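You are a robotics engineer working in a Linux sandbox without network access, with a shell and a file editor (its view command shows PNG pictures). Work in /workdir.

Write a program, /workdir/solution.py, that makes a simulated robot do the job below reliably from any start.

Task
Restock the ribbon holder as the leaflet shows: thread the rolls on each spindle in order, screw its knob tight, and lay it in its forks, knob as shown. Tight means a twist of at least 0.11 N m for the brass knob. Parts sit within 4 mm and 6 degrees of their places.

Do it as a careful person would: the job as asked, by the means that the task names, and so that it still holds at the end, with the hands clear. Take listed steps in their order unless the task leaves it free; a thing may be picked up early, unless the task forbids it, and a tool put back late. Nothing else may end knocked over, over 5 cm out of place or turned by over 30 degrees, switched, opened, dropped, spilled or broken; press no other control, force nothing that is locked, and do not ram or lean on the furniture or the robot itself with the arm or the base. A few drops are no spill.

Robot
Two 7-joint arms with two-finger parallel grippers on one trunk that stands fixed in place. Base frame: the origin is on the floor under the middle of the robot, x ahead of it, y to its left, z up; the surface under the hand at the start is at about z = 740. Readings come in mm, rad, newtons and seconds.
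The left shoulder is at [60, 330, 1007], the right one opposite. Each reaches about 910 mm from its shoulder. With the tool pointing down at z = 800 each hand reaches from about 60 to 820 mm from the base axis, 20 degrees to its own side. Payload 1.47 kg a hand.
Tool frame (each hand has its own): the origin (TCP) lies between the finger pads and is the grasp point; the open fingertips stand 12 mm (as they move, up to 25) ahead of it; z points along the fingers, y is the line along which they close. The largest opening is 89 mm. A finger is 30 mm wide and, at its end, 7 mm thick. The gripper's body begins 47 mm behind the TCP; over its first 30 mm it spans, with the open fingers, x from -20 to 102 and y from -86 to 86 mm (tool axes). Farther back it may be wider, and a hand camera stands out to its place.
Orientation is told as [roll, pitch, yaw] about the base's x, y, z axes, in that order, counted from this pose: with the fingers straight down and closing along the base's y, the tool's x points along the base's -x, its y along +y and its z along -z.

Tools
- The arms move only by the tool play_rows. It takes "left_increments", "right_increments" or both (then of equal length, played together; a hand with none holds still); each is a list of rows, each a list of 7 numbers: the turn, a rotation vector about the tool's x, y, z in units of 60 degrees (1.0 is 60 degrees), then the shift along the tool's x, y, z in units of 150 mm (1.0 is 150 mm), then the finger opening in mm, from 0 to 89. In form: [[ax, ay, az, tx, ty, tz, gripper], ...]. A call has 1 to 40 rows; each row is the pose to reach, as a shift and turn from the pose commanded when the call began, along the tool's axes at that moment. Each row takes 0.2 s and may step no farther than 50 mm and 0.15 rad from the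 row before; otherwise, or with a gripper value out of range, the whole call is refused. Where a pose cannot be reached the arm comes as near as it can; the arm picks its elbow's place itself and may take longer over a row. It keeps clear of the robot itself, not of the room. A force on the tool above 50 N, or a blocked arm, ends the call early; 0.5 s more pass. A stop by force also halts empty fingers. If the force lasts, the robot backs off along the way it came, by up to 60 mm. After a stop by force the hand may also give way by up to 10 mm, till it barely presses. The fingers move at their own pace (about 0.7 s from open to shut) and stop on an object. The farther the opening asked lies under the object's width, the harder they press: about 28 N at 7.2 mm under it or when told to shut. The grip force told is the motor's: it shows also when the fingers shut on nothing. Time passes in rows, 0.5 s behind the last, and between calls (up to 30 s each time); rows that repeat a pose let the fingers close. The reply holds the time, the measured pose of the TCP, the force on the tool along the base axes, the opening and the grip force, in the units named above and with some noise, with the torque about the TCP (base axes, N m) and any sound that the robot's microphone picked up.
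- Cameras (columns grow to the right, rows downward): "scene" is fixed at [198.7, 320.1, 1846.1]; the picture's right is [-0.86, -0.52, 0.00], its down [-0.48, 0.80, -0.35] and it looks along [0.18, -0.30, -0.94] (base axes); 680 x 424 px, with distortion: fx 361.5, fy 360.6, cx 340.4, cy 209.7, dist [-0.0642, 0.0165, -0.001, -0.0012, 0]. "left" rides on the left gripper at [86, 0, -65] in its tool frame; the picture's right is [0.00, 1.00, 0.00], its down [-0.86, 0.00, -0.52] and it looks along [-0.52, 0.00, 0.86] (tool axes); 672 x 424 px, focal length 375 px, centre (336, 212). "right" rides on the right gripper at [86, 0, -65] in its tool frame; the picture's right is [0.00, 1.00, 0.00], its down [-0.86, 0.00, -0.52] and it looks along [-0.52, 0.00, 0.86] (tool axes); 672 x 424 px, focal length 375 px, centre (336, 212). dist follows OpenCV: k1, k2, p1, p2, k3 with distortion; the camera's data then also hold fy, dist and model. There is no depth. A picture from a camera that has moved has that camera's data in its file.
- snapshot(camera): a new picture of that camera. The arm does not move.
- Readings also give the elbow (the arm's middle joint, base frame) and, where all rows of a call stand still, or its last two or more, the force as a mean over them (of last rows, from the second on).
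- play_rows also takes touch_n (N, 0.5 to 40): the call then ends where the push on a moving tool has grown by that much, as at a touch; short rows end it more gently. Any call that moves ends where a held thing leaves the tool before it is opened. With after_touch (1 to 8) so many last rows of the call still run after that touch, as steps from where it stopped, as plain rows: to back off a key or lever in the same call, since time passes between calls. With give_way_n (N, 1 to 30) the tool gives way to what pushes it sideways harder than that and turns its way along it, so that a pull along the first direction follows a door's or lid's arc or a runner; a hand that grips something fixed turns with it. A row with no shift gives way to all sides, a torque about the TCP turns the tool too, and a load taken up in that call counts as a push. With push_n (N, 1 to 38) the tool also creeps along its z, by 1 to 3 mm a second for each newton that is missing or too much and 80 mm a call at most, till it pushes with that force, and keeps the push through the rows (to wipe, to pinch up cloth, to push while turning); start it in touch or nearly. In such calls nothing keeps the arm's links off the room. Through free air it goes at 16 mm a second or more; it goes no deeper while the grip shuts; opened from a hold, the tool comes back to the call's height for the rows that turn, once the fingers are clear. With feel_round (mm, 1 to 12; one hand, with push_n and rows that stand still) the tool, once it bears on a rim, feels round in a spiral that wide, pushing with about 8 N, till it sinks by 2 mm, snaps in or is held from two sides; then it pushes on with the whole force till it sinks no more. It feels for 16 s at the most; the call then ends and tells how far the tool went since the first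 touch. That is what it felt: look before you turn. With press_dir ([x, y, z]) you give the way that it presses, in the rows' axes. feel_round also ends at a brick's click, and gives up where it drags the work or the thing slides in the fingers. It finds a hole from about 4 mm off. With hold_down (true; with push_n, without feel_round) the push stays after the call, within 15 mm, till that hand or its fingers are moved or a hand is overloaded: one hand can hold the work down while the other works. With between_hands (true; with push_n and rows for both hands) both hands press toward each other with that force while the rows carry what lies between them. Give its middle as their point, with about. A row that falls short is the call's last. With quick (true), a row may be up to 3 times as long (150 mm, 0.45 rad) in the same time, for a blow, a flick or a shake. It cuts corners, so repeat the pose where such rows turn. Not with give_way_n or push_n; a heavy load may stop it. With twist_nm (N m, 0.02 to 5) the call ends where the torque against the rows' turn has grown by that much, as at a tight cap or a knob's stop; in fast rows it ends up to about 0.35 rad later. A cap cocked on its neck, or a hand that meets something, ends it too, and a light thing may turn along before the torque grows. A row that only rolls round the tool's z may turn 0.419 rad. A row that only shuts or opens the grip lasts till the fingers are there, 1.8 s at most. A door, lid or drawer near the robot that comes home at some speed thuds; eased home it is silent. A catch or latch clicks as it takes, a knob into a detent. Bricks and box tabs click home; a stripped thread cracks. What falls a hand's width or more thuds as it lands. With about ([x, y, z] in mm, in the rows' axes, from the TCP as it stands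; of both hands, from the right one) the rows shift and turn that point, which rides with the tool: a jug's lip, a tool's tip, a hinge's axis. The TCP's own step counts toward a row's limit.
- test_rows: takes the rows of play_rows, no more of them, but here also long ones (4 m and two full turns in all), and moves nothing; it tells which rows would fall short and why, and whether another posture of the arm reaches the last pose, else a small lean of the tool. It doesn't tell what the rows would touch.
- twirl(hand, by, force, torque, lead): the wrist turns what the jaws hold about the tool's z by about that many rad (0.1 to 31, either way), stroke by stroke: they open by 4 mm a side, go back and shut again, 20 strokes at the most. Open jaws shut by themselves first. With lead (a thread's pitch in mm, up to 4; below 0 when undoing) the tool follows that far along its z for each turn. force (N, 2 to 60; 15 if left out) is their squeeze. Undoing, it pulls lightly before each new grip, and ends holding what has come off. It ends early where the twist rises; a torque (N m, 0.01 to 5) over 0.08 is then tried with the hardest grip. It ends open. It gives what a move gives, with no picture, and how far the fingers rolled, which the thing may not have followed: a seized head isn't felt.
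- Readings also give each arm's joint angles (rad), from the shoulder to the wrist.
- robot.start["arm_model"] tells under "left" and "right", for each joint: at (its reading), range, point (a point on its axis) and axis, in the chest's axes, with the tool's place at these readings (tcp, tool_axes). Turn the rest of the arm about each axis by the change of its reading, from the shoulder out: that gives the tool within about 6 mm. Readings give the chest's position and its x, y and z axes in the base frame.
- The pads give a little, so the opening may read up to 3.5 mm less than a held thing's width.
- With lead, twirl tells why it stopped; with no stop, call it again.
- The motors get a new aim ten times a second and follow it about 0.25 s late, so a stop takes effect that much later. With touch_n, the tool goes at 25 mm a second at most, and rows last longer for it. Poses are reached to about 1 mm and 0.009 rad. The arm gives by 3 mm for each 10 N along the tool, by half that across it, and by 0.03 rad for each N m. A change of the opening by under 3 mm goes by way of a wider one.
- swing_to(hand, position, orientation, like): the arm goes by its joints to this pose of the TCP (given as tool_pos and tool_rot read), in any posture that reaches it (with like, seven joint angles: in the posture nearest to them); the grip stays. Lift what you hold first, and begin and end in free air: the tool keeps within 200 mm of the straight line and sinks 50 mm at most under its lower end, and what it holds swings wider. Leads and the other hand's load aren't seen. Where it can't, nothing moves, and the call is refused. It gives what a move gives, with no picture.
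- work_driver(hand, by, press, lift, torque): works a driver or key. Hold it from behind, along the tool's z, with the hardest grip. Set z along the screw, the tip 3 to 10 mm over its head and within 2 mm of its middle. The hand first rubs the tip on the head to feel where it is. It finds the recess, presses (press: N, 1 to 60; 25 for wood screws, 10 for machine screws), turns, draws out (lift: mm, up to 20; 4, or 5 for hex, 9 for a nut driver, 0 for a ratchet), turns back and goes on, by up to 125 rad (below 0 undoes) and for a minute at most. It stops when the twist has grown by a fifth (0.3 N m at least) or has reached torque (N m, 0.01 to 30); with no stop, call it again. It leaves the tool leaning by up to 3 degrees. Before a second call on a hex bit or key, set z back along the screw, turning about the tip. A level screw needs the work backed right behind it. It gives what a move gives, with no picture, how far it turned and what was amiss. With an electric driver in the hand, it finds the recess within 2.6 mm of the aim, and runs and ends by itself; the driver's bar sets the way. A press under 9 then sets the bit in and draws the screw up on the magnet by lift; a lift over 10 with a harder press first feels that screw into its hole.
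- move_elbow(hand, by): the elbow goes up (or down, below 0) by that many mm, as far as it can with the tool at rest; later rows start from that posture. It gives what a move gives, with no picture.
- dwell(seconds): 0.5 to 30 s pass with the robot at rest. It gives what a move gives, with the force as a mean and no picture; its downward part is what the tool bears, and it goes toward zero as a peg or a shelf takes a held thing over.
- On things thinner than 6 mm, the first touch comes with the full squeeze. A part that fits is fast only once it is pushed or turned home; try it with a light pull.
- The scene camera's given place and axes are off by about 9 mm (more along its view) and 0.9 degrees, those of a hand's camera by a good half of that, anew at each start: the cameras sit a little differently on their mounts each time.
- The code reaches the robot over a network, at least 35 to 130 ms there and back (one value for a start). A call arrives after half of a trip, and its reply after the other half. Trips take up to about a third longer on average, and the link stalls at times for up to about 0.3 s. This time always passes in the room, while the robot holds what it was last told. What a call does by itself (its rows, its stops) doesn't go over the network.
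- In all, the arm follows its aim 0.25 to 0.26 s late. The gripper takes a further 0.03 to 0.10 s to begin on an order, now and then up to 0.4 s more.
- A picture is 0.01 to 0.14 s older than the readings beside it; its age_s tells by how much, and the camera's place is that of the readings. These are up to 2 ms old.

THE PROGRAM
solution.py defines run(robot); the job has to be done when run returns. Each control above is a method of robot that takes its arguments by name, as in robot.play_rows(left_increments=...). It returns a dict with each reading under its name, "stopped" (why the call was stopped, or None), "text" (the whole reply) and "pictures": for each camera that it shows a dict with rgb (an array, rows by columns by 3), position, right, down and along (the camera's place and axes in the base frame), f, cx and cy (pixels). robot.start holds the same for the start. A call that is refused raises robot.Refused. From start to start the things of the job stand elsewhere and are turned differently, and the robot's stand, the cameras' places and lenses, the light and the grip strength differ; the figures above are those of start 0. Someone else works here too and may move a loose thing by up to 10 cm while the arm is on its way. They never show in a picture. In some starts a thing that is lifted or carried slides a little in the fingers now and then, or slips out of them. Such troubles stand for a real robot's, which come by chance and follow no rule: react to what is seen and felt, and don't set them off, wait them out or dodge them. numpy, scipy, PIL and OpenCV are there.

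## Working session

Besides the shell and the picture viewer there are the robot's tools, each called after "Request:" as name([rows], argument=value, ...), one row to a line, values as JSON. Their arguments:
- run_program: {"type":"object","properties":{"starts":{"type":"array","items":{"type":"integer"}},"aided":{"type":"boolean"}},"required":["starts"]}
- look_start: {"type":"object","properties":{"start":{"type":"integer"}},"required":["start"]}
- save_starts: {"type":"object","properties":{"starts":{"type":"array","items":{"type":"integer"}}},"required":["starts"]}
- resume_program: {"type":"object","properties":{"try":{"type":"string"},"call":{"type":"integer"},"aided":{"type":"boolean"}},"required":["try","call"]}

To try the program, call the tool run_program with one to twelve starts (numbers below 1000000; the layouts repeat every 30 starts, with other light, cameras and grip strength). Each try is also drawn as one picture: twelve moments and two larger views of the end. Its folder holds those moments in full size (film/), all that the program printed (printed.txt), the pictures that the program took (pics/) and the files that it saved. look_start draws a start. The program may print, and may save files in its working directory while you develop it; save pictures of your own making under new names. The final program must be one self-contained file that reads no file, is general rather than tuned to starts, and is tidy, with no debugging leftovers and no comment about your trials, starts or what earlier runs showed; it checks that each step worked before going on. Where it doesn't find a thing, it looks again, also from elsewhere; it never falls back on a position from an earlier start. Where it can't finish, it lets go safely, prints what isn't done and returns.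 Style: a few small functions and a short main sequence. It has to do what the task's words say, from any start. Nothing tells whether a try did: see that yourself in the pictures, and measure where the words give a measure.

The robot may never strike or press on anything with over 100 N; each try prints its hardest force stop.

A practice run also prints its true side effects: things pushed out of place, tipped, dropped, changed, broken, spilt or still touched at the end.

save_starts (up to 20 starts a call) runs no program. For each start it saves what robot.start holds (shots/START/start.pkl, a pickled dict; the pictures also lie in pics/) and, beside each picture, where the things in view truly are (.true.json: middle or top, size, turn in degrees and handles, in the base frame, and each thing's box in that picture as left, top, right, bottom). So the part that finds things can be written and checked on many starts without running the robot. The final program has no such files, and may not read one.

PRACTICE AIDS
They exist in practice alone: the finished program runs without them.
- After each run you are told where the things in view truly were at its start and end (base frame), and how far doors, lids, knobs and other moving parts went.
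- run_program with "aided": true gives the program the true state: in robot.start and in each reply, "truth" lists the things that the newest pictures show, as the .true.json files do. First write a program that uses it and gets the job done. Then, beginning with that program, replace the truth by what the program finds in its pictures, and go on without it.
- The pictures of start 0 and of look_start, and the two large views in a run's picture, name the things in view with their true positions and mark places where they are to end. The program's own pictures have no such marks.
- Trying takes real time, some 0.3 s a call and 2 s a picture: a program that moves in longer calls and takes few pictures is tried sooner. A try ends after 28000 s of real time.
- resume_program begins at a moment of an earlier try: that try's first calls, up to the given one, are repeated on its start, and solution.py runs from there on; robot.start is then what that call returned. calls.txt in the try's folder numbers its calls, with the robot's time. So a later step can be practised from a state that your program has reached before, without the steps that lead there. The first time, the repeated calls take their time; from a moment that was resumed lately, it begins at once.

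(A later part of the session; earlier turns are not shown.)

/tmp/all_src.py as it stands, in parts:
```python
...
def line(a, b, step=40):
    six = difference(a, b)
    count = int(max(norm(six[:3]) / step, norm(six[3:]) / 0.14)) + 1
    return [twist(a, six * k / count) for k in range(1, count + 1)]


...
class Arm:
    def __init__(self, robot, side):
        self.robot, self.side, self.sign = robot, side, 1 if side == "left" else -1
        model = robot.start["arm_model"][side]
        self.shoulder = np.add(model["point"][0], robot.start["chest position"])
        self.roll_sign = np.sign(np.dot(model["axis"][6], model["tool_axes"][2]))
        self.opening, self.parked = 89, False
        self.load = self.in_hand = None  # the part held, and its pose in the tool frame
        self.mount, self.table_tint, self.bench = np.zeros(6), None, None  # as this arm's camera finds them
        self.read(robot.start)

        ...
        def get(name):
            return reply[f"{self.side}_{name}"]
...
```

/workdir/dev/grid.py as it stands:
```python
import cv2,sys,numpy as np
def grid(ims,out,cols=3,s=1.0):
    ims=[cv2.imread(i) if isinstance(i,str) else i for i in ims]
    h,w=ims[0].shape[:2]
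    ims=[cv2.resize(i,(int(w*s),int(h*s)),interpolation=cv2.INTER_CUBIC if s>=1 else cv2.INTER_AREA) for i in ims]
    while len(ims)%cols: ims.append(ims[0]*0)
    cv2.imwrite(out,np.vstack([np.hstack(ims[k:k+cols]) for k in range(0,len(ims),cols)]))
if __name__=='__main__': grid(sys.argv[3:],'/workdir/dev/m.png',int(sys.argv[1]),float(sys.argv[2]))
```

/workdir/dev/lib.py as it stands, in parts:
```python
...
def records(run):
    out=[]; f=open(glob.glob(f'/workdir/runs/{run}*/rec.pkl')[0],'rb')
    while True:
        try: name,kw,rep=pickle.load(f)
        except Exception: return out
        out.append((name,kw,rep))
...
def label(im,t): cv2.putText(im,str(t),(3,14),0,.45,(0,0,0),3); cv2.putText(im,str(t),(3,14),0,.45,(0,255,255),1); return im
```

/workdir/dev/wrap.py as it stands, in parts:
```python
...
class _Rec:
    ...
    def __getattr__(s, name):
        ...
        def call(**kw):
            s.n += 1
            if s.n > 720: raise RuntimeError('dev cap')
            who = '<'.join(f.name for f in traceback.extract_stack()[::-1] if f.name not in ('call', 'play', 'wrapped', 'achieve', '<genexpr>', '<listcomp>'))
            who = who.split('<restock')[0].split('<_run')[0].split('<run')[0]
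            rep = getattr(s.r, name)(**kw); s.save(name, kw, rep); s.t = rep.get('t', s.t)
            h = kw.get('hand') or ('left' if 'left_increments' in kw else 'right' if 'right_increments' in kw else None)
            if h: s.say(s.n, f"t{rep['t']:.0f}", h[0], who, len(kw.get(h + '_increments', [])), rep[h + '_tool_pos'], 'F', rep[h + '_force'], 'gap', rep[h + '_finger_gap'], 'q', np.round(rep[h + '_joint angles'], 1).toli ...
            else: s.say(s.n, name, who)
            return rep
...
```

Request:
run_program(starts=[40,41,42,43], aided=true)

```text
start 40: the program ran to its end; ended at 757 s after 303 calls; force stops 0; side effects: none; picture: runs/018_start40/film.png
truly, at the start (base frame, mm): silver spindle middle [665.0, 264.0, 831.0], turned -10.0 degrees; narrow ribbon roll middle [449.0, 360.0, 750.0], turned 70.0 degrees; narrow ribbon roll middle [599.0, 167.0, 750.0], turned 13.0 degrees; narrow ribbon roll middle [575.0, 381.0, 750.0], turned -4.0 degrees; narrow ribbon roll middle [450.0, 258.0, 750.0], turned -112.0 degrees; narrow ribbon roll middle [667.0, 454.0, 750.0], turned 41.0 degrees; narrow ribbon roll middle [560.0, 251.0, 750.0], turned -143.0 degrees; narrow ribbon roll middle [774.0, 204.0, 750.0], turned 141.0 degrees; silver spindle middle [414.0, -64.0, 831.0], turned 124.0 degrees; wide ribbon roll middle [580.0, -290.0, 754.0], turned 143.0 degrees; wide ribbon roll middle [430.0, -287.0, 754.0], turned -65.0 degrees; wide ribbon roll middle [559.0, -182.0, 754.0], turned -110.0 degrees; wide ribbon roll middle [746.0, -150.0, 754.0], turned 61.0 degrees; wide ribbon roll middle [448.0, -192.0, 754.0], turned -107.0 degrees; brass knob middle [444.0, 40.0, 756.0], turned -96.0 degrees; brass knob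 middle [466.0, 157.0, 756.0], turned 94.0 degrees
truly, at the end (base frame, mm): silver spindle middle [520.0, -35.0, 835.0], turned -30.0 degrees; narrow ribbon roll middle [630.0, 78.0, 796.0], turned -1.0 degrees; narrow ribbon roll middle [630.0, 58.0, 796.0], turned 0.0 degrees; narrow ribbon roll middle [630.0, 39.0, 796.0], turned 0.0 degrees; narrow ribbon roll middle [630.0, 13.0, 796.0], turned 0.0 degrees; narrow ribbon roll middle [630.0, -7.0, 796.0], turned 0.0 degrees; narrow ribbon roll middle [630.0, -26.0, 796.0], turned 180.0 degrees; narrow ribbon roll middle [630.0, -47.0, 796.0], turned 180.0 degrees; silver spindle middle [630.0, 24.0, 798.0], turned -180.0 degrees; wide ribbon roll middle [580.0, -290.0, 754.0], turned 143.0 degrees; wide ribbon roll middle [430.0, -287.0, 754.0], turned -65.0 degrees; wide ribbon roll middle [559.0, -182.0, 754.0], turned -110.0 degrees; wide ribbon roll middle [746.0, -150.0, 754.0], turned 61.0 degrees; wide ribbon roll middle [448.0, -192.0, 754.0], turned -107.0 degrees; brass knob middle [417.0, 42.0, 756.0], turned -86.0 degrees; brass knob middle [630.0, -73.0, 798.0], turned -180.0 degrees
[169 t358] thread_roll: the fingers did not close on the white
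[248 t638] lay_spindle: the spindle does not lie in its forks
[254 t654] lay_spindle: the assembly has shifted in the fingers
[274 t695] lay_spindle: the spindle does not lie in its forks
[280 t710] lay_spindle: the assembly has shifted in the fingers
[301 t753] lay_spindle: the spindle does not lie in its forks
[301 t753] Stopped: lay_spindle failed again and again. Not in place: pink, teal, black, gold, brown, knob, assembly
end 303 756.6

start 41: the program ran to its end; ended at 795 s after 321 calls; force stops 0; side effects: none; picture: runs/018_start41/film.png
truly, at the start (base frame, mm): silver spindle middle [663.0, -147.0, 831.0], turned 62.0 degrees; narrow ribbon roll middle [600.0, 326.0, 750.0], turned 11.0 degrees; narrow ribbon roll middle [497.0, 244.0, 750.0], turned -54.0 degrees; narrow ribbon roll middle [483.0, 453.0, 750.0], turned -167.0 degrees; narrow ribbon roll middle [594.0, 233.0, 750.0], turned 105.0 degrees; narrow ribbon roll middle [805.0, 204.0, 750.0], turned -88.0 degrees; narrow ribbon roll middle [418.0, 81.0, 750.0], turned -26.0 degrees; narrow ribbon roll middle [686.0, 239.0, 750.0], turned -2.0 degrees; silver spindle middle [520.0, -35.0, 835.0], turned -90.0 degrees; wide ribbon roll middle [568.0, -278.0, 754.0], turned -89.0 degrees; wide ribbon roll middle [450.0, -141.0, 754.0], turned -94.0 degrees; wide ribbon roll middle [516.0, -368.0, 754.0], turned -22.0 degrees; wide ribbon roll middle [423.0, -47.0, 754.0], turned 22.0 degrees; wide ribbon roll middle [575.0, -156.0, 754.0], turned -83.0 degrees; brass knob middle [580.0, -53.0, 756.0], turned -66.0 degrees; brass knob middle [384.0, -136.0, 756.0], turned -100.0 degrees
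truly, at the end (base frame, mm): silver spindle middle [629.0, 25.0, 798.0], turned -180.0 degrees; narrow ribbon roll middle [629.0, 78.0, 796.0], turned 0.0 degrees; narrow ribbon roll middle [629.0, 58.0, 796.0], turned 2.0 degrees; narrow ribbon roll middle [629.0, 38.0, 796.0], turned 180.0 degrees; narrow ribbon roll middle [629.0, 17.0, 796.0], turned -171.0 degrees; narrow ribbon roll middle [630.0, -3.0, 796.0], turned 180.0 degrees; narrow ribbon roll middle [630.0, -23.0, 796.0], turned 0.0 degrees; narrow ribbon roll middle [630.0, -43.0, 796.0], turned 0.0 degrees; silver spindle middle [520.0, -35.0, 835.0], turned -90.0 degrees; wide ribbon roll middle [568.0, -278.0, 754.0], turned -89.0 degrees; wide ribbon roll middle [450.0, -141.0, 754.0], turned -94.0 degrees; wide ribbon roll middle [516.0, -368.0, 754.0], turned -22.0 degrees; wide ribbon roll middle [423.0, -47.0, 754.0], turned 22.0 degrees; wide ribbon roll middle [575.0, -156.0, 754.0], turned -83.0 degrees; brass knob middle [675.0, -240.0, 756.0], turned -96.0 degrees; brass knob middle [630.0, -72.0, 798.0], turned 1.0 degrees
[80 t197] thread_roll: the fingers did not close on the red
[253 t653] lay_spindle: the spindle does not lie in its forks
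[260 t670] lay_spindle: the assembly has shifted in the fingers
[287 t723] lay_spindle: the spindle does not lie in its forks
[303 t756] lay_spindle: the spindle does not lie in its forks
[319 t791] lay_spindle: the spindle does not lie in its forks
[319 t791] Stopped: lay_spindle failed again and again. Not in place: pink, teal, black, gold, brown, knob, assembly
end 321 795.3

start 42: the program ran to its end; ended at 308 s after 133 calls; force stops 0; side effects: none; picture: runs/018_start42/film.png
truly, at the start (base frame, mm): silver spindle middle [371.0, 100.0, 831.0], turned 54.0 degrees; narrow ribbon roll middle [474.0, 390.0, 750.0], turned -61.0 degrees; narrow ribbon roll middle [581.0, 568.0, 750.0], turned 101.0 degrees; narrow ribbon roll middle [377.0, 375.0, 750.0], turned -176.0 degrees; narrow ribbon roll middle [371.0, 275.0, 750.0], turned -84.0 degrees; narrow ribbon roll middle [725.0, 415.0, 750.0], turned -143.0 degrees; narrow ribbon roll middle [488.0, 303.0, 750.0], turned 170.0 degrees; narrow ribbon roll middle [402.0, 514.0, 750.0], turned 5.0 degrees; silver spindle middle [688.0, 293.0, 831.0], turned -134.0 degrees; wide ribbon roll middle [570.0, -212.0, 754.0], turned 14.0 degrees; wide ribbon roll middle [459.0, -55.0, 754.0], turned 154.0 degrees; wide ribbon roll middle [457.0, -150.0, 754.0], turned 76.0 degrees; wide ribbon roll middle [500.0, -308.0, 754.0], turned -168.0 degrees; wide ribbon roll middle [630.0, -114.0, 754.0], turned 6.0 degrees; brass knob middle [585.0, 314.0, 756.0], turned 171.0 degrees; brass knob middle [530.0, 124.0, 756.0], turned -58.0 degrees
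truly, at the end (base frame, mm): silver spindle middle [470.0, 175.0, 835.0], turned 90.0 degrees; narrow ribbon roll middle [469.0, 176.0, 782.0], turned 112.0 degrees; narrow ribbon roll middle [470.0, 177.0, 801.0], turned 16.0 degrees; narrow ribbon roll middle [471.0, 174.0, 821.0], turned 136.0 degrees; narrow ribbon roll middle [371.0, 275.0, 750.0], turned -84.0 degrees; narrow ribbon roll middle [725.0, 415.0, 750.0], turned -143.0 degrees; narrow ribbon roll middle [488.0, 303.0, 750.0], turned 170.0 degrees; narrow ribbon roll middle [402.0, 514.0, 750.0], turned 5.0 degrees; silver spindle middle [470.0, 65.0, 835.0], turned -150.0 degrees; wide ribbon roll middle [570.0, -212.0, 754.0], turned 14.0 degrees; wide ribbon roll middle [459.0, -55.0, 754.0], turned 154.0 degrees; wide ribbon roll middle [457.0, -150.0, 754.0], turned 76.0 degrees; wide ribbon roll middle [500.0, -308.0, 754.0], turned -168.0 degrees; wide ribbon roll middle [630.0, -114.0, 754.0], turned 6.0 degrees; brass knob middle [585.0, 314.0, 756.0], turned 171.0 degrees; brass knob middle [541.0, -45.0, 756.0], turned -68.0 degrees
[127 t298] thread_roll: the right arm fell short
[128 t300] thread_roll: the right arm fell short
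[129 t302] thread_roll: the right arm fell short
[130 t304] thread_roll: the right arm fell short
[131 t306] thread_roll: the right arm fell short
[131 t306] Stopped: thread_roll failed again and again. Not in place: green, blue, purple, white, pink, teal, black, gold, brown, knob, knob
end 133 308.3

start 43: the program ran to its end; ended at 1070 s after 382 calls; force stops 0; side effects: none; picture: runs/018_start43/film.png
truly, at the start (base frame, mm): silver spindle middle [484.0, 178.0, 831.0], turned 168.0 degrees; narrow ribbon roll middle [583.0, 483.0, 750.0], turned 142.0 degrees; narrow ribbon roll middle [710.0, 400.0, 750.0], turned -95.0 degrees; narrow ribbon roll middle [717.0, 240.0, 750.0], turned 178.0 degrees; narrow ribbon roll middle [510.0, 370.0, 750.0], turned -31.0 degrees; narrow ribbon roll middle [687.0, 312.0, 750.0], turned 0.0 degrees; narrow ribbon roll middle [578.0, 243.0, 750.0], turned -165.0 degrees; narrow ribbon roll middle [471.0, 90.0, 750.0], turned 52.0 degrees; silver spindle middle [570.0, 15.0, 835.0], turned -90.0 degrees; wide ribbon roll middle [708.0, -172.0, 754.0], turned 43.0 degrees; wide ribbon roll middle [483.0, -162.0, 754.0], turned 4.0 degrees; wide ribbon roll middle [726.0, -278.0, 754.0], turned -95.0 degrees; wide ribbon roll middle [591.0, -295.0, 754.0], turned 36.0 degrees; wide ribbon roll middle [583.0, -112.0, 754.0], turned 22.0 degrees; brass knob middle [792.0, 299.0, 756.0], turned -143.0 degrees; brass knob middle [477.0, -67.0, 756.0], turned 24.0 degrees
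truly, at the end (base frame, mm): silver spindle middle [679.0, 76.0, 798.0], turned 180.0 degrees; narrow ribbon roll middle [680.0, 129.0, 796.0], turned 180.0 degrees; narrow ribbon roll middle [680.0, 110.0, 796.0], turned 180.0 degrees; narrow ribbon roll middle [679.0, 90.0, 796.0], turned 180.0 degrees; narrow ribbon roll middle [679.0, 69.0, 796.0], turned -1.0 degrees; narrow ribbon roll middle [679.0, 49.0, 796.0], turned -1.0 degrees; narrow ribbon roll middle [679.0, 29.0, 796.0], turned 179.0 degrees; narrow ribbon roll middle [679.0, 10.0, 796.0], turned 0.0 degrees; silver spindle middle [570.0, 15.0, 835.0], turned -89.0 degrees; wide ribbon roll middle [571.0, 16.0, 786.0], turned 69.0 degrees; wide ribbon roll middle [571.0, 15.0, 814.0], turned 54.0 degrees; wide ribbon roll middle [570.0, 16.0, 841.0], turned -99.0 degrees; wide ribbon roll middle [571.0, 16.0, 869.0], turned 37.0 degrees; wide ribbon roll middle [571.0, 16.0, 897.0], turned 22.0 degrees; brass knob middle [570.0, 15.0, 933.0], turned -147.0 degrees; brass knob middle [679.0, -21.0, 798.0], turned 0.0 degrees
[43 t111] seat_spindle: the spindle slipped out of the fingers
[221 t593] lay_spindle: the spindle does not lie in its forks
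[227 t609] lay_spindle: the assembly has shifted in the fingers
[376 t1060] lay_spindle: the left arm was stopped on its way
[377 t1062] lay_spindle: the left arm was stopped on its way
[378 t1063] lay_spindle: the left arm was stopped on its way
[379 t1065] lay_spindle: the left arm was stopped on its way
[380 t1067] lay_spindle: the left arm was stopped on its way
[380 t1067] Stopped: lay_spindle failed again and again. Not in place: assembly
end 382 1070.0
```

```bash
cd /workdir; cat > dev/lg.sh <<'E'
#!/bin/sh
# lg.sh run from to
awk -v a=$2 -v b=$3 '/^[0-9]+ /{n=$1} n>=a && n<=b' /workdir/runs/$1*/log.txt | sed 's/stopped in row \([0-9]*\) ([a-z]* hand): the force on the tool changed by.*/TOUCH row \1/; s/<fetch//; s/<travel//; s/, /,/g' | cut -c1-${4:-210}
E
chmod +x dev/lg.sh; dev/lg.sh 018_start40 224 262; echo; dev/lg.sh 018_start42 120 133; echo; dev/lg.sh 018_start43 372 382 400
```

```text
224 t501 l screw_knob 0 [520.2,74.4,961.9] F [-0.2,0.6,-0.2] gap 47.5 q [0.4,0.2,0.1,1.8,-0.0,1.1,-2.6]  fingers rolled: 17.802 strokes: 7
225 t561 l screw_knob 0 [520.5,74.7,958.2] F [-1.2,0.6,-0.4] gap 47.5 q [0.1,0.2,0.4,1.8,-0.1,1.1,-2.7]  fingers rolled: 15.882 strokes: 6
226 t595 l screw_knob 0 [520.4,74.9,957.1] F [0.2,0.8,0.6] gap 47.5 q [0.4,0.2,0.2,1.8,-0.0,1.1,0.4] the twist at the wrist rose to the torque asked for fingers rolled: 3.752 strokes: 4
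227 t596 l grip<screw_knob 2 [520.4,74.9,957.1] F [0.0,-0.6,-1.2] gap 49.8 q [0.4,0.2,0.2,1.8,-0.0,1.1,0.4] 
228 t598 l move<screw_knob 4 [520.4,75.0,1007.0] F [-0.4,0.3,-0.6] gap 49.8 q [0.4,0.2,0.2,1.7,-0.0,1.3,0.4] 
229 t604 l fly<take<lay_spindle 27 [511.0,136.2,855.2] F [0.0,0.5,0.4] gap 68.1 q [0.0,0.4,-0.1,2.3,1.6,1.4,-2.7] 
230 t608 l move<take<lay_spindle 7 [519.3,79.1,845.8] F [-0.2,-0.1,-0.5] gap 68.1 q [0.1,0.5,-0.0,2.2,1.7,1.3,-2.7] 
231 t608 l move<settle<take<lay_spindle 2 [519.0,80.2,844.8] F [-0.3,0.3,-0.5] gap 68.1 q [0.1,0.5,-0.0,2.2,1.7,1.3,-2.7] 
232 t610 l grip<take<lay_spindle 2 [519.2,80.5,845.0] F [0.7,0.3,-0.3] gap 51.7 q [0.1,0.5,-0.0,2.3,1.7,1.3,-2.7] 
233 t611 l move<take<lay_spindle 5 [519.4,80.7,870.6] F [0.0,-0.3,-3.7] gap 51.7 q [0.1,0.4,-0.0,2.3,1.7,1.3,-2.7] 
234 t616 l fly<lay_spindle 19 [629.9,8.7,832.3] F [0.4,1.0,-4.2] gap 51.7 q [0.7,0.7,-0.2,1.4,-0.1,0.9,-0.9] 
235 snapshot look<check_hold<lay_spindle
    best_trace assembly [-0.9 -0.8  0.6 -0.  -0.  -0. ] 0.79 at [630.5 116.9 827.3]
236 t617 l move<settle<lay_spindle 2 [630.4,10.9,831.1] F [0.3,0.3,-4.5] gap 51.7 q [0.7,0.7,-0.2,1.4,-0.1,0.9,-0.9] 
237 t621 l move<lay_spindle 19 [629.8,12.4,803.5] F [0.4,0.2,-0.3] gap 51.7 q [0.7,0.8,-0.2,1.4,-0.1,0.9,-0.9] TOUCH row 17
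238 t622 l grip<release<lay_spindle 2 [628.9,12.2,803.0] F [-0.4,0.6,0.0] gap 65.4 q [0.7,0.8,-0.2,1.4,-0.1,0.9,-0.9] 
239 t623 l move<release<lay_spindle 2 [628.9,12.3,802.9] F [0.4,0.2,0.5] gap 65.4 q [0.7,0.8,-0.2,1.4,-0.1,0.9,-0.9] 
240 t626 l move<close_gap<lay_spindle 6 [628.6,-37.4,802.3] F [0.6,-0.6,0.1] gap 65.4 q [0.8,0.9,-0.2,1.2,-0.1,1.0,-0.8] 
241 t627 l grip<close_gap<lay_spindle 2 [628.6,-37.2,802.3] F [0.1,0.0,0.1] gap 51.5 q [0.8,0.9,-0.2,1.2,-0.1,1.0,-0.8] 
242 t629 l move<close_gap<lay_spindle 5 [629.5,-32.2,803.1] F [0.1,0.0,0.8] gap 51.5 q [0.8,0.9,-0.2,1.3,-0.1,1.0,-0.8] 
243 t630 l grip<close_gap<lay_spindle 2 [629.5,-32.3,803.1] F [-0.1,-0.3,-0.5] gap 66.0 q [0.8,0.9,-0.2,1.3,-0.1,1.0,-0.8] 
244 t631 l move<lay_spindle 4 [629.6,-31.9,873.1] F [-0.3,1.3,-0.3] gap 66.0 q [0.7,0.8,-0.2,1.2,-0.1,1.1,-0.9] 
245 t636 l fly<look_at<look_round<lies_in_forks<lay_spindle 21 [591.9,19.1,996.4] F [0.5,0.4,0.8] gap 66.0 q [1.1,0.2,-0.5,1.9,-0.3,0.6,0.8] 
246 snapshot look<look_at<look_round<lies_in_forks<lay_spindle
247 t638 l fly<look_at<look_round<lies_in_forks<lay_spindle 7 [470.8,21.2,996.3] F [-0.6,-0.2,0.0] gap 66.0 q [1.2,-0.1,-0.4,2.2,-0.7,0.7,1.2] 
248 snapshot look<look_at<look_round<lies_in_forks<lay_spindle
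    locate assembly True (array([630.1, 19. ,780.4]),array([-0. ,-1. , 0.1]))
!!! lay_spindle: the spindle does not lie in its forks
249 t646 l fly<take<lay_spindle 24 [629.1,28.3,840.7] F [-0.6,-0.1,0.9] gap 68.1 q [0.7,0.7,-0.3,1.4,0.3,1.0,-1.3] 
250 t649 l move<take<lay_spindle 7 [630.8,25.6,785.6] F [-0.6,-0.4,-0.7] gap 68.1 q [0.7,0.8,-0.3,1.5,0.4,0.9,-1.3] 
251 t650 l grip<take<lay_spindle 2 [631.0,25.5,785.7] F [-0.4,0.5,-0.3] gap 51.3 q [0.7,0.8,-0.3,1.5,0.4,0.9,-1.3] 
252 t652 l move<take<lay_spindle 5 [630.6,25.9,810.5] F [0.2,-0.8,-3.9] gap 51.3 q [0.7,0.8,-0.3,1.4,0.3,0.9,-1.3] 
253 t654 l fly<lay_spindle 7 [631.8,21.8,832.6] F [0.4,0.3,-3.7] gap 51.3 q [0.8,0.7,-0.3,1.5,0.2,0.9,-1.2] 
254 snapshot look<check_hold<lay_spindle
    best_trace assembly [ 0.   0.1  0.3 -0.  -0.   0. ] 0.08 at [631.5 118.6 826.2]
!!! lay_spindle: the assembly has shifted in the fingers
255 t659 l fly<put_down<free_hands 20 [587.2,190.2,862.9] F [0.1,-0.7,-3.9] gap 51.3 q [0.0,0.6,-0.2,2.3,2.0,1.5,-2.8] 
256 t662 l move<put_down<free_hands 11 [587.6,189.8,835.3] F [-0.2,0.2,-1.0] gap 51.3 q [-0.0,0.6,-0.2,2.2,2.0,1.5,-2.8] 
257 t663 l grip<release<put_down<free_hands 2 [587.5,189.9,834.9] F [-0.4,0.6,-0.9] gap 66.4 q [0.0,0.6,-0.2,2.2,2.0,1.5,-2.8] 
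258 t664 l move<release<put_down<free_hands 4 [587.1,190.2,905.0] F [0.1,0.4,0.5] gap 66.4 q [0.0,0.4,-0.2,2.3,1.9,1.5,-2.7] 
259 t667 l fly<take<lay_spindle 10 [560.0,237.7,851.1] F [-0.1,-0.1,0.4] gap 68.4 q [-0.0,0.4,-0.2,2.3,1.8,1.4,-2.7] 
260 t670 l move<take<lay_spindle 7 [586.5,189.1,842.0] F [-0.4,-0.2,0.3] gap 68.4 q [0.0,0.5,-0.1,2.3,1.9,1.3,-2.7] 
261 t672 l grip<take<lay_spindle 2 [586.8,188.8,842.2] F [0.4,0.8,0.5] gap 53.0 q [0.0,0.5,-0.1,2.3,1.9,1.3,-2.7] 
262 t673 l move<take<lay_spindle 5 [586.4,188.6,866.8] F [-0.7,0.2,-4.4] gap 53.0 q [0.0,0.4,-0.2,2.3,1.9,1.3,-2.7] 

120 t286 r fly<thread_roll 18 [463.4,173.4,969.1] F [1.0,-0.3,0.1] gap 51.6 q [0.7,0.4,0.4,1.8,-0.8,0.8,1.4] 
121 snapshot look<check_hold<thread_roll
    best_trace yellow [-0.   0.1  0.7  0.   0.  -0. ] 0.83 at [468.8 174.7 939.1]
122 t287 r move<slide_on<thread_roll 2 [464.7,172.9,967.0] F [-0.3,-0.1,-0.8] gap 51.6 q [0.7,0.4,0.3,1.8,-0.8,0.8,1.4] 
123 t292 r move<slide_on<thread_roll 23 [465.1,173.6,856.2] F [0.2,-0.5,-0.8] gap 51.6 q [0.7,0.5,0.3,1.8,-1.1,0.6,1.6] 
124 t293 r grip<release<thread_roll 2 [465.1,173.7,856.3] F [-0.8,0.3,-0.1] gap 65.5 q [0.7,0.5,0.3,1.8,-1.1,0.6,1.6] 
125 t295 r move<release<thread_roll 7 [465.5,173.5,984.7] F [0.4,-0.2,0.0] gap 65.9 q [0.7,0.3,0.4,1.7,-0.8,0.8,1.3] 
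126 snapshot look<thread_roll
    shows yellow orange True
    plan_fetch green right tilt 35 polar [ 675.8   63.  -237.    -0.3   -0.5  -33. ] stretch 498 stopover None
127 t298 r fly<confirm<thread_roll 10 [398.0,245.0,986.0] F [0.3,0.0,-0.4] gap 67.9 q [0.7,0.4,0.5,1.7,-0.8,0.8,1.2]  right hand out of reach,approached as far as the arm can: row 4 (row 4: the arm would meet t
!!! thread_roll: the right arm fell short
    plan_fetch green right tilt 35 polar [ 675.8   63.  -237.    -0.3   -0.5  -33. ] stretch 498 stopover None
128 t300 r fly<confirm<thread_roll 9 [396.8,245.2,985.7] F [-0.3,0.2,-0.2] gap 67.9 q [0.8,0.4,0.5,1.7,-0.8,0.8,1.2]  right hand out of reach,approached as far as the arm can: row 2 (row 2: the arm would meet t
!!! thread_roll: the right arm fell short
    plan_fetch green right tilt 35 polar [ 675.8   63.  -237.    -0.3   -0.5  -33. ] stretch 498 stopover None
129 t302 r fly<confirm<thread_roll 9 [397.0,245.2,985.8] F [-1.1,-0.4,-0.5] gap 67.9 q [0.7,0.4,0.5,1.7,-0.8,0.8,1.2]  right hand out of reach,approached as far as the arm can: row 2 (row 2: the arm would meet 
!!! thread_roll: the right arm fell short
    plan_fetch green right tilt 35 polar [ 675.8   63.  -237.    -0.3   -0.5  -33. ] stretch 498 stopover None
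130 t304 r fly<confirm<thread_roll 9 [397.0,245.2,985.8] F [0.0,-0.4,0.8] gap 67.9 q [0.7,0.4,0.5,1.7,-0.8,0.8,1.2]  right hand out of reach,approached as far as the arm can: row 2 (row 2: the arm would meet th
!!! thread_roll: the right arm fell short
    plan_fetch green right tilt 35 polar [ 675.8   63.  -237.    -0.3   -0.5  -33. ] stretch 498 stopover None
131 t306 r fly<confirm<thread_roll 9 [397.0,245.1,985.8] F [-0.5,0.2,0.0] gap 67.9 q [0.7,0.4,0.5,1.7,-0.8,0.8,1.2]  right hand out of reach,approached as far as the arm can: row 2 (row 2: the arm would meet th
!!! thread_roll: the right arm fell short
!!! Stopped: thread_roll failed again and again. Not in place: green,blue,purple,white,pink,teal,black,gold,brown,knob,knob
132 t307 l move<let_go 2 [232.4,640.5,1101.3] F [-0.2,-0.7,0.0] gap 65.4 q [1.0,0.6,-2.4,2.0,0.4,1.6,-0.6] 
133 t308 r move<let_go 2 [397.0,245.1,985.8] F [-1.1,-0.4,1.3] gap 67.9 q [0.7,0.4,0.5,1.7,-0.8,0.8,1.2] 

372 t1018 l screw_knob 0 [571.6,17.1,962.6] F [-0.1,-0.3,-0.4] gap 47.3 q [2.8,-1.1,-1.5,1.4,-1.1,1.7,-2.7]  fingers rolled: 15.708 strokes: 6
373 t1052 l screw_knob 0 [571.2,16.6,962.1] F [0.4,0.7,0.3] gap 48.0 q [2.9,-0.8,-1.9,1.4,-0.8,1.5,0.0] the twist at the wrist rose to the torque asked for fingers rolled: 3.334 strokes: 4
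374 t1053 l grip<screw_knob 2 [571.2,16.6,962.1] F [-0.6,0.5,0.0] gap 50.2 q [2.9,-0.8,-1.9,1.4,-0.8,1.5,0.0] 
375 t1054 l move<screw_knob 4 [572.0,17.3,1012.9] F [-0.6,0.6,0.1] gap 50.2 q [2.9,-0.8,-1.8,1.3,-0.8,1.6,-0.0] 
376 t1060 l fly<take<lay_spindle 20 [536.8,69.3,869.5] F [-0.3,-0.6,-0.4] gap 74.0 q [2.4,-1.3,-2.4,2.2,-1.2,-0.9,-0.4] stopped in row 20 (left hand): the arm was blocked (forearm on something outside); the commanded pose is now the measured one the left forearm leant on something,up to 29 N stops so far: 1
!!! lay_spindle: the left arm was stopped on its way
377 t1062 l fly<take<lay_spindle 4 [537.7,69.0,870.3] F [-0.6,0.1,-0.1] gap 74.0 q [2.4,-1.3,-2.4,2.2,-1.2,-0.9,-0.4] stopped in row 4 (left hand): the arm was blocked (forearm on something outside); the commanded pose is now the measured one the left forearm leant on something,up to 28 N stops so far: 2
!!! lay_spindle: the left arm was stopped on its way
378 t1063 l fly<take<lay_spindle 4 [537.8,68.7,869.5] F [1.1,1.0,1.1] gap 74.0 q [2.4,-1.3,-2.4,2.2,-1.2,-0.9,-0.4] stopped in row 4 (left hand): the arm was blocked (forearm on something outside); the commanded pose is now the measured one the left forearm leant on something,up to 39 N hardest press of base,trunk or arm so far: 35 N stops so far: 3
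!!! lay_spindle: the left arm was stopped on its way
379 t1065 l fly<take<lay_spindle 4 [539.0,69.2,867.9] F [0.7,-0.1,0.2] gap 74.0 q [2.4,-1.3,-2.4,2.2,-1.2,-0.9,-0.4] stopped in row 4 (left hand): the arm was blocked (forearm on something outside); the commanded pose is now the measured one the left forearm leant on something,up to 23 N hardest press of base,trunk or arm so far: 35 N stops so far: 4
!!! lay_spindle: the left arm was stopped on its way
380 t1067 l fly<take<lay_spindle 4 [538.4,69.3,869.2] F [-0.1,-0.1,0.7] gap 74.0 q [2.4,-1.3,-2.4,2.2,-1.2,-0.9,-0.4] stopped in row 4 (left hand): the arm was blocked (forearm on something outside); the commanded pose is now the measured one the left forearm leant on something,up to 46 N hardest press of base,trunk or arm so far: 45 N stops so far: 5
!!! lay_spindle: the left arm was stopped on its way
!!! Stopped: lay_spindle failed again and again. Not in place: assembly
381 t1069 l move<let_go 6 [540.8,70.4,983.2] F [-0.3,-0.2,-0.5] gap 74.0 q [2.3,-1.0,-2.1,2.4,-1.1,-0.8,-0.2]  the left forearm leant on something,up to 14 N hardest press of base,trunk or arm so far: 45 N stops so far: 5
382 t1070 r move<let_go 2 [231.5,-638.3,1102.6] F [1.2,0.8,0.8] gap 71.7 q [-1.5,-0.4,0.3,2.1,0.1,1.5,-0.3]  hardest press of base,trunk or arm so far: 45 N stops so far: 5
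```

```bash
cd /workdir/dev && cat > x6.py <<'E'
from lib import *
import matplotlib; matplotlib.use('Agg'); import matplotlib.pyplot as plt
runs=sys.argv[1:]
fig,ax=plt.subplots(len(runs),2,figsize=(16,2.6*len(runs)),squeeze=False)
for i,run in enumerate(runs):
    R=records(run)
    for j,s in enumerate(('left','right')):
        N=[n for n,(_,_,r) in enumerate(R) if r.get(s+'_joint angles') is not None]
        Q=np.array([R[n][2][s+'_joint angles'] for n in N]); E=np.array([R[n][2][s+'_elbow'] for n in N])
        for k in range(7): ax[i,j].plot(N,Q[:,k],label=f'q{k+1}',lw=1)
        ax[i,j].plot(N,(E[:,2]-1007)/100,'k',lw=1.5); ax[i,j].set_title(run+s,fontsize=8); ax[i,j].grid()
ax[0,0].legend(fontsize=6,ncol=7); plt.tight_layout(); plt.savefig('m.png',dpi=90)
print(R[0][2]['arm_model']['left']['range'],R[0][2]['arm_model']['left']['axis'][0],R[0][2]['arm_model']['right']['axis'][0])
E
python3 x6.py 018_start40 018_start41 018_start42 018_start43; grep -h "would meet" ../runs/018_start42/log.txt | head -1 | cut -c130-
```

```text
 0.8, 1.2]  right hand out of reach, approached as far as the arm can: row 4 (row 4: the arm would meet the other arm; short by 6.0 mm and 0.017 rad)Traceback (most recent call last):
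  File "/workdir/dev/x6.py", line 2, in <module>
    import matplotlib; matplotlib.use('Agg'); import matplotlib.pyplot as plt
    ^^^^^^^^^^^^^^^^^
ModuleNotFoundError: No module named 'matplotlib'
```

View /workdir/dev/m.png

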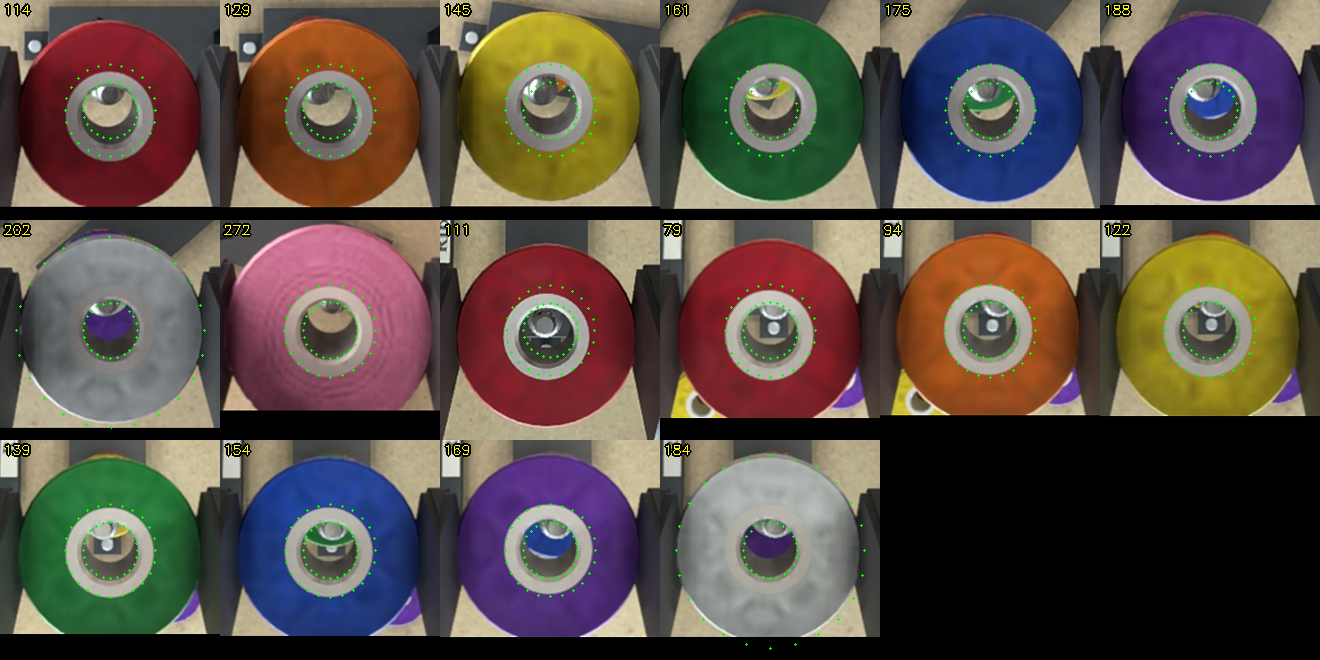

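View /workdir/runs/018_start43/film.png

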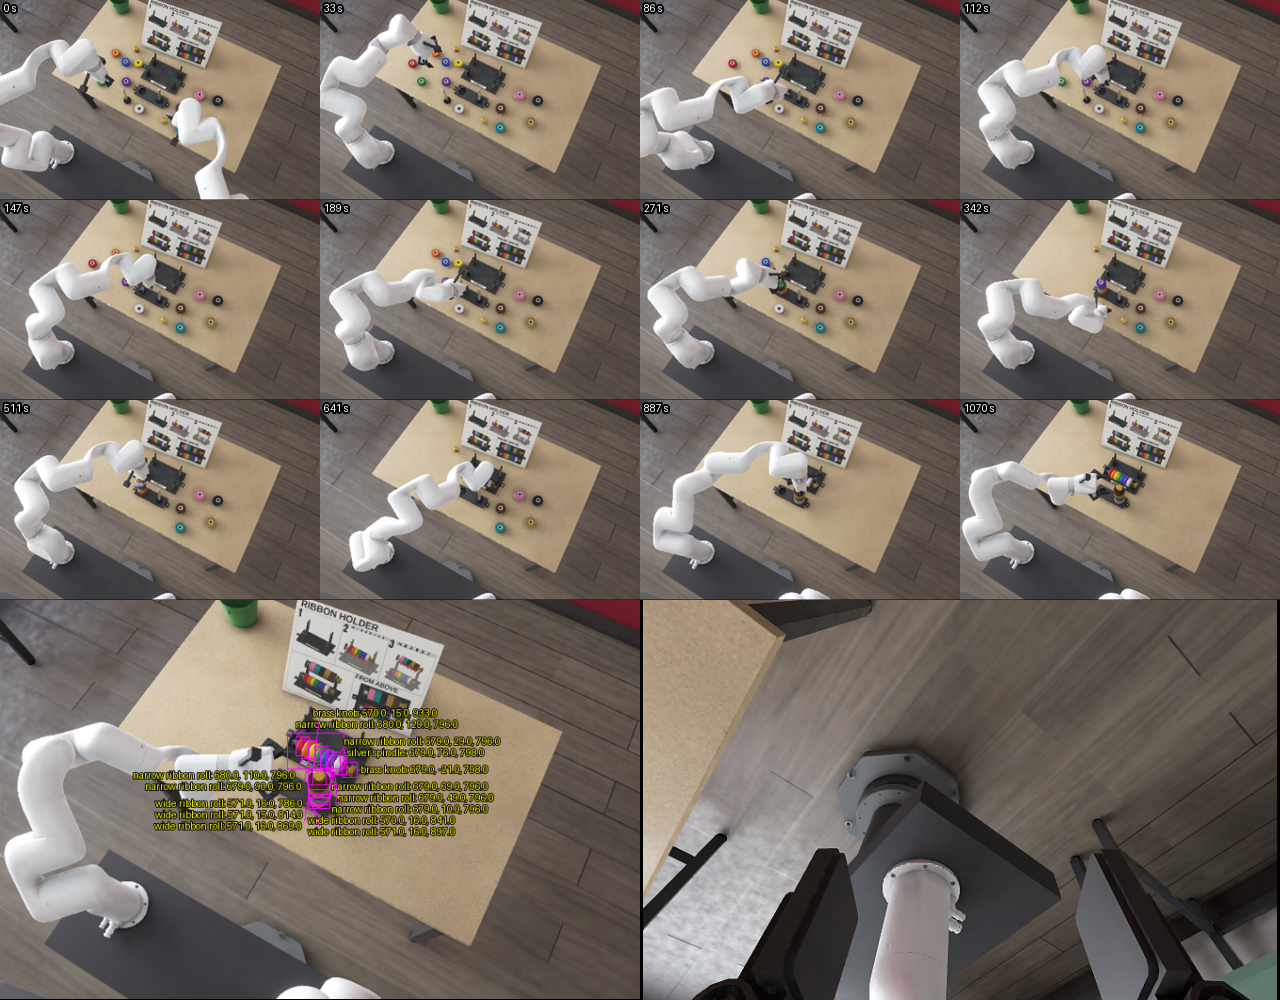

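```bash
cd /workdir/dev && cat > x6.py <<'E'
from lib import *
runs=sys.argv[1:]; ims=[]
cols=[(0,0,255),(0,160,0),(255,0,0),(0,180,220),(200,0,200),(200,180,0),(170,170,170)]
for i,run in enumerate(runs):
    R=records(run)
    for j,s in enumerate(('left','right')):
        im=np.full((230,760,3),255,np.uint8)
        for y in range(-3,4): cv2.line(im,(0,115-36*y),(760,115-36*y),(225,)*3 if y else (150,)*3)
        for x in range(0,500,50): cv2.putText(im,str(x),(int(x*1.6),225),0,.35,(0,0,0))
        N=[n for n,(_,_,r) in enumerate(R) if r.get(s+'_joint angles') is not None]
        Q=np.array([R[n][2][s+'_joint angles'] for n in N]); E=np.array([R[n][2][s+'_elbow'] for n in N])
        for k,(y,c) in enumerate([*zip(Q.T,cols),((E[:,2]-1007)/100,(0,0,0))]):
            cv2.polylines(im,[np.c_[np.array(N)*1.6,115-36*y].astype(np.int32)],False,c,1); cv2.putText(im,f'q{k+1}',(300+25*k,12),0,.4,c)
        ims.append(label(im,run+s))
montage(ims,'m.png',2)
m=R[0][2]['arm_model']['left']
for k in m: print(k,np.round(m[k],2).tolist())
E
python3 x6.py 018_start40 018_start41 018_start42 018_start43
```

```text
at [1.14, -0.46, -0.73, 2.05, -0.3, 1.45, -2.63]
range [[-3.05, 3.05], [-2.02, 2.06], [-3.05, 3.05], [-0.05, 3.16], [-3.05, 3.05], [-1.66, 3.11], [-3.05, 3.05]]
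point [[60.0, 330.0, 0.0], [60.0, 330.0, 0.0], [5.8, 448.9, 262.2], [52.1, 431.4, 279.7], [368.1, 281.6, 312.0], [368.1, 281.6, 312.0], [434.5, 244.6, 215.0]]
axis [[0.0, 0.0, -1.0], [0.91, 0.41, 0.0], [0.18, -0.41, -0.9], [0.43, 0.85, -0.3], [-0.87, 0.48, 0.12], [0.49, 0.87, 0.0], [-0.0, 0.0, 1.0]]Traceback (most recent call last):
  File "/workdir/dev/x6.py", line 17, in <module>
    for k in m: print(k,np.round(m[k],2).tolist())
                        ~~~~~~~~^^^^^^^^
    return _wrapfunc(a, 'round', decimals=decimals, out=out)
    return _wrapit(obj, method, *args, **kwds)
    result = getattr(arr, method)(*args, **kwds)
numpy._core._exceptions._UFuncOutputCastingError: Cannot cast ufunc 'multiply' output from dtype('float64') to dtype('bool') with casting rule 'same_kind'
```

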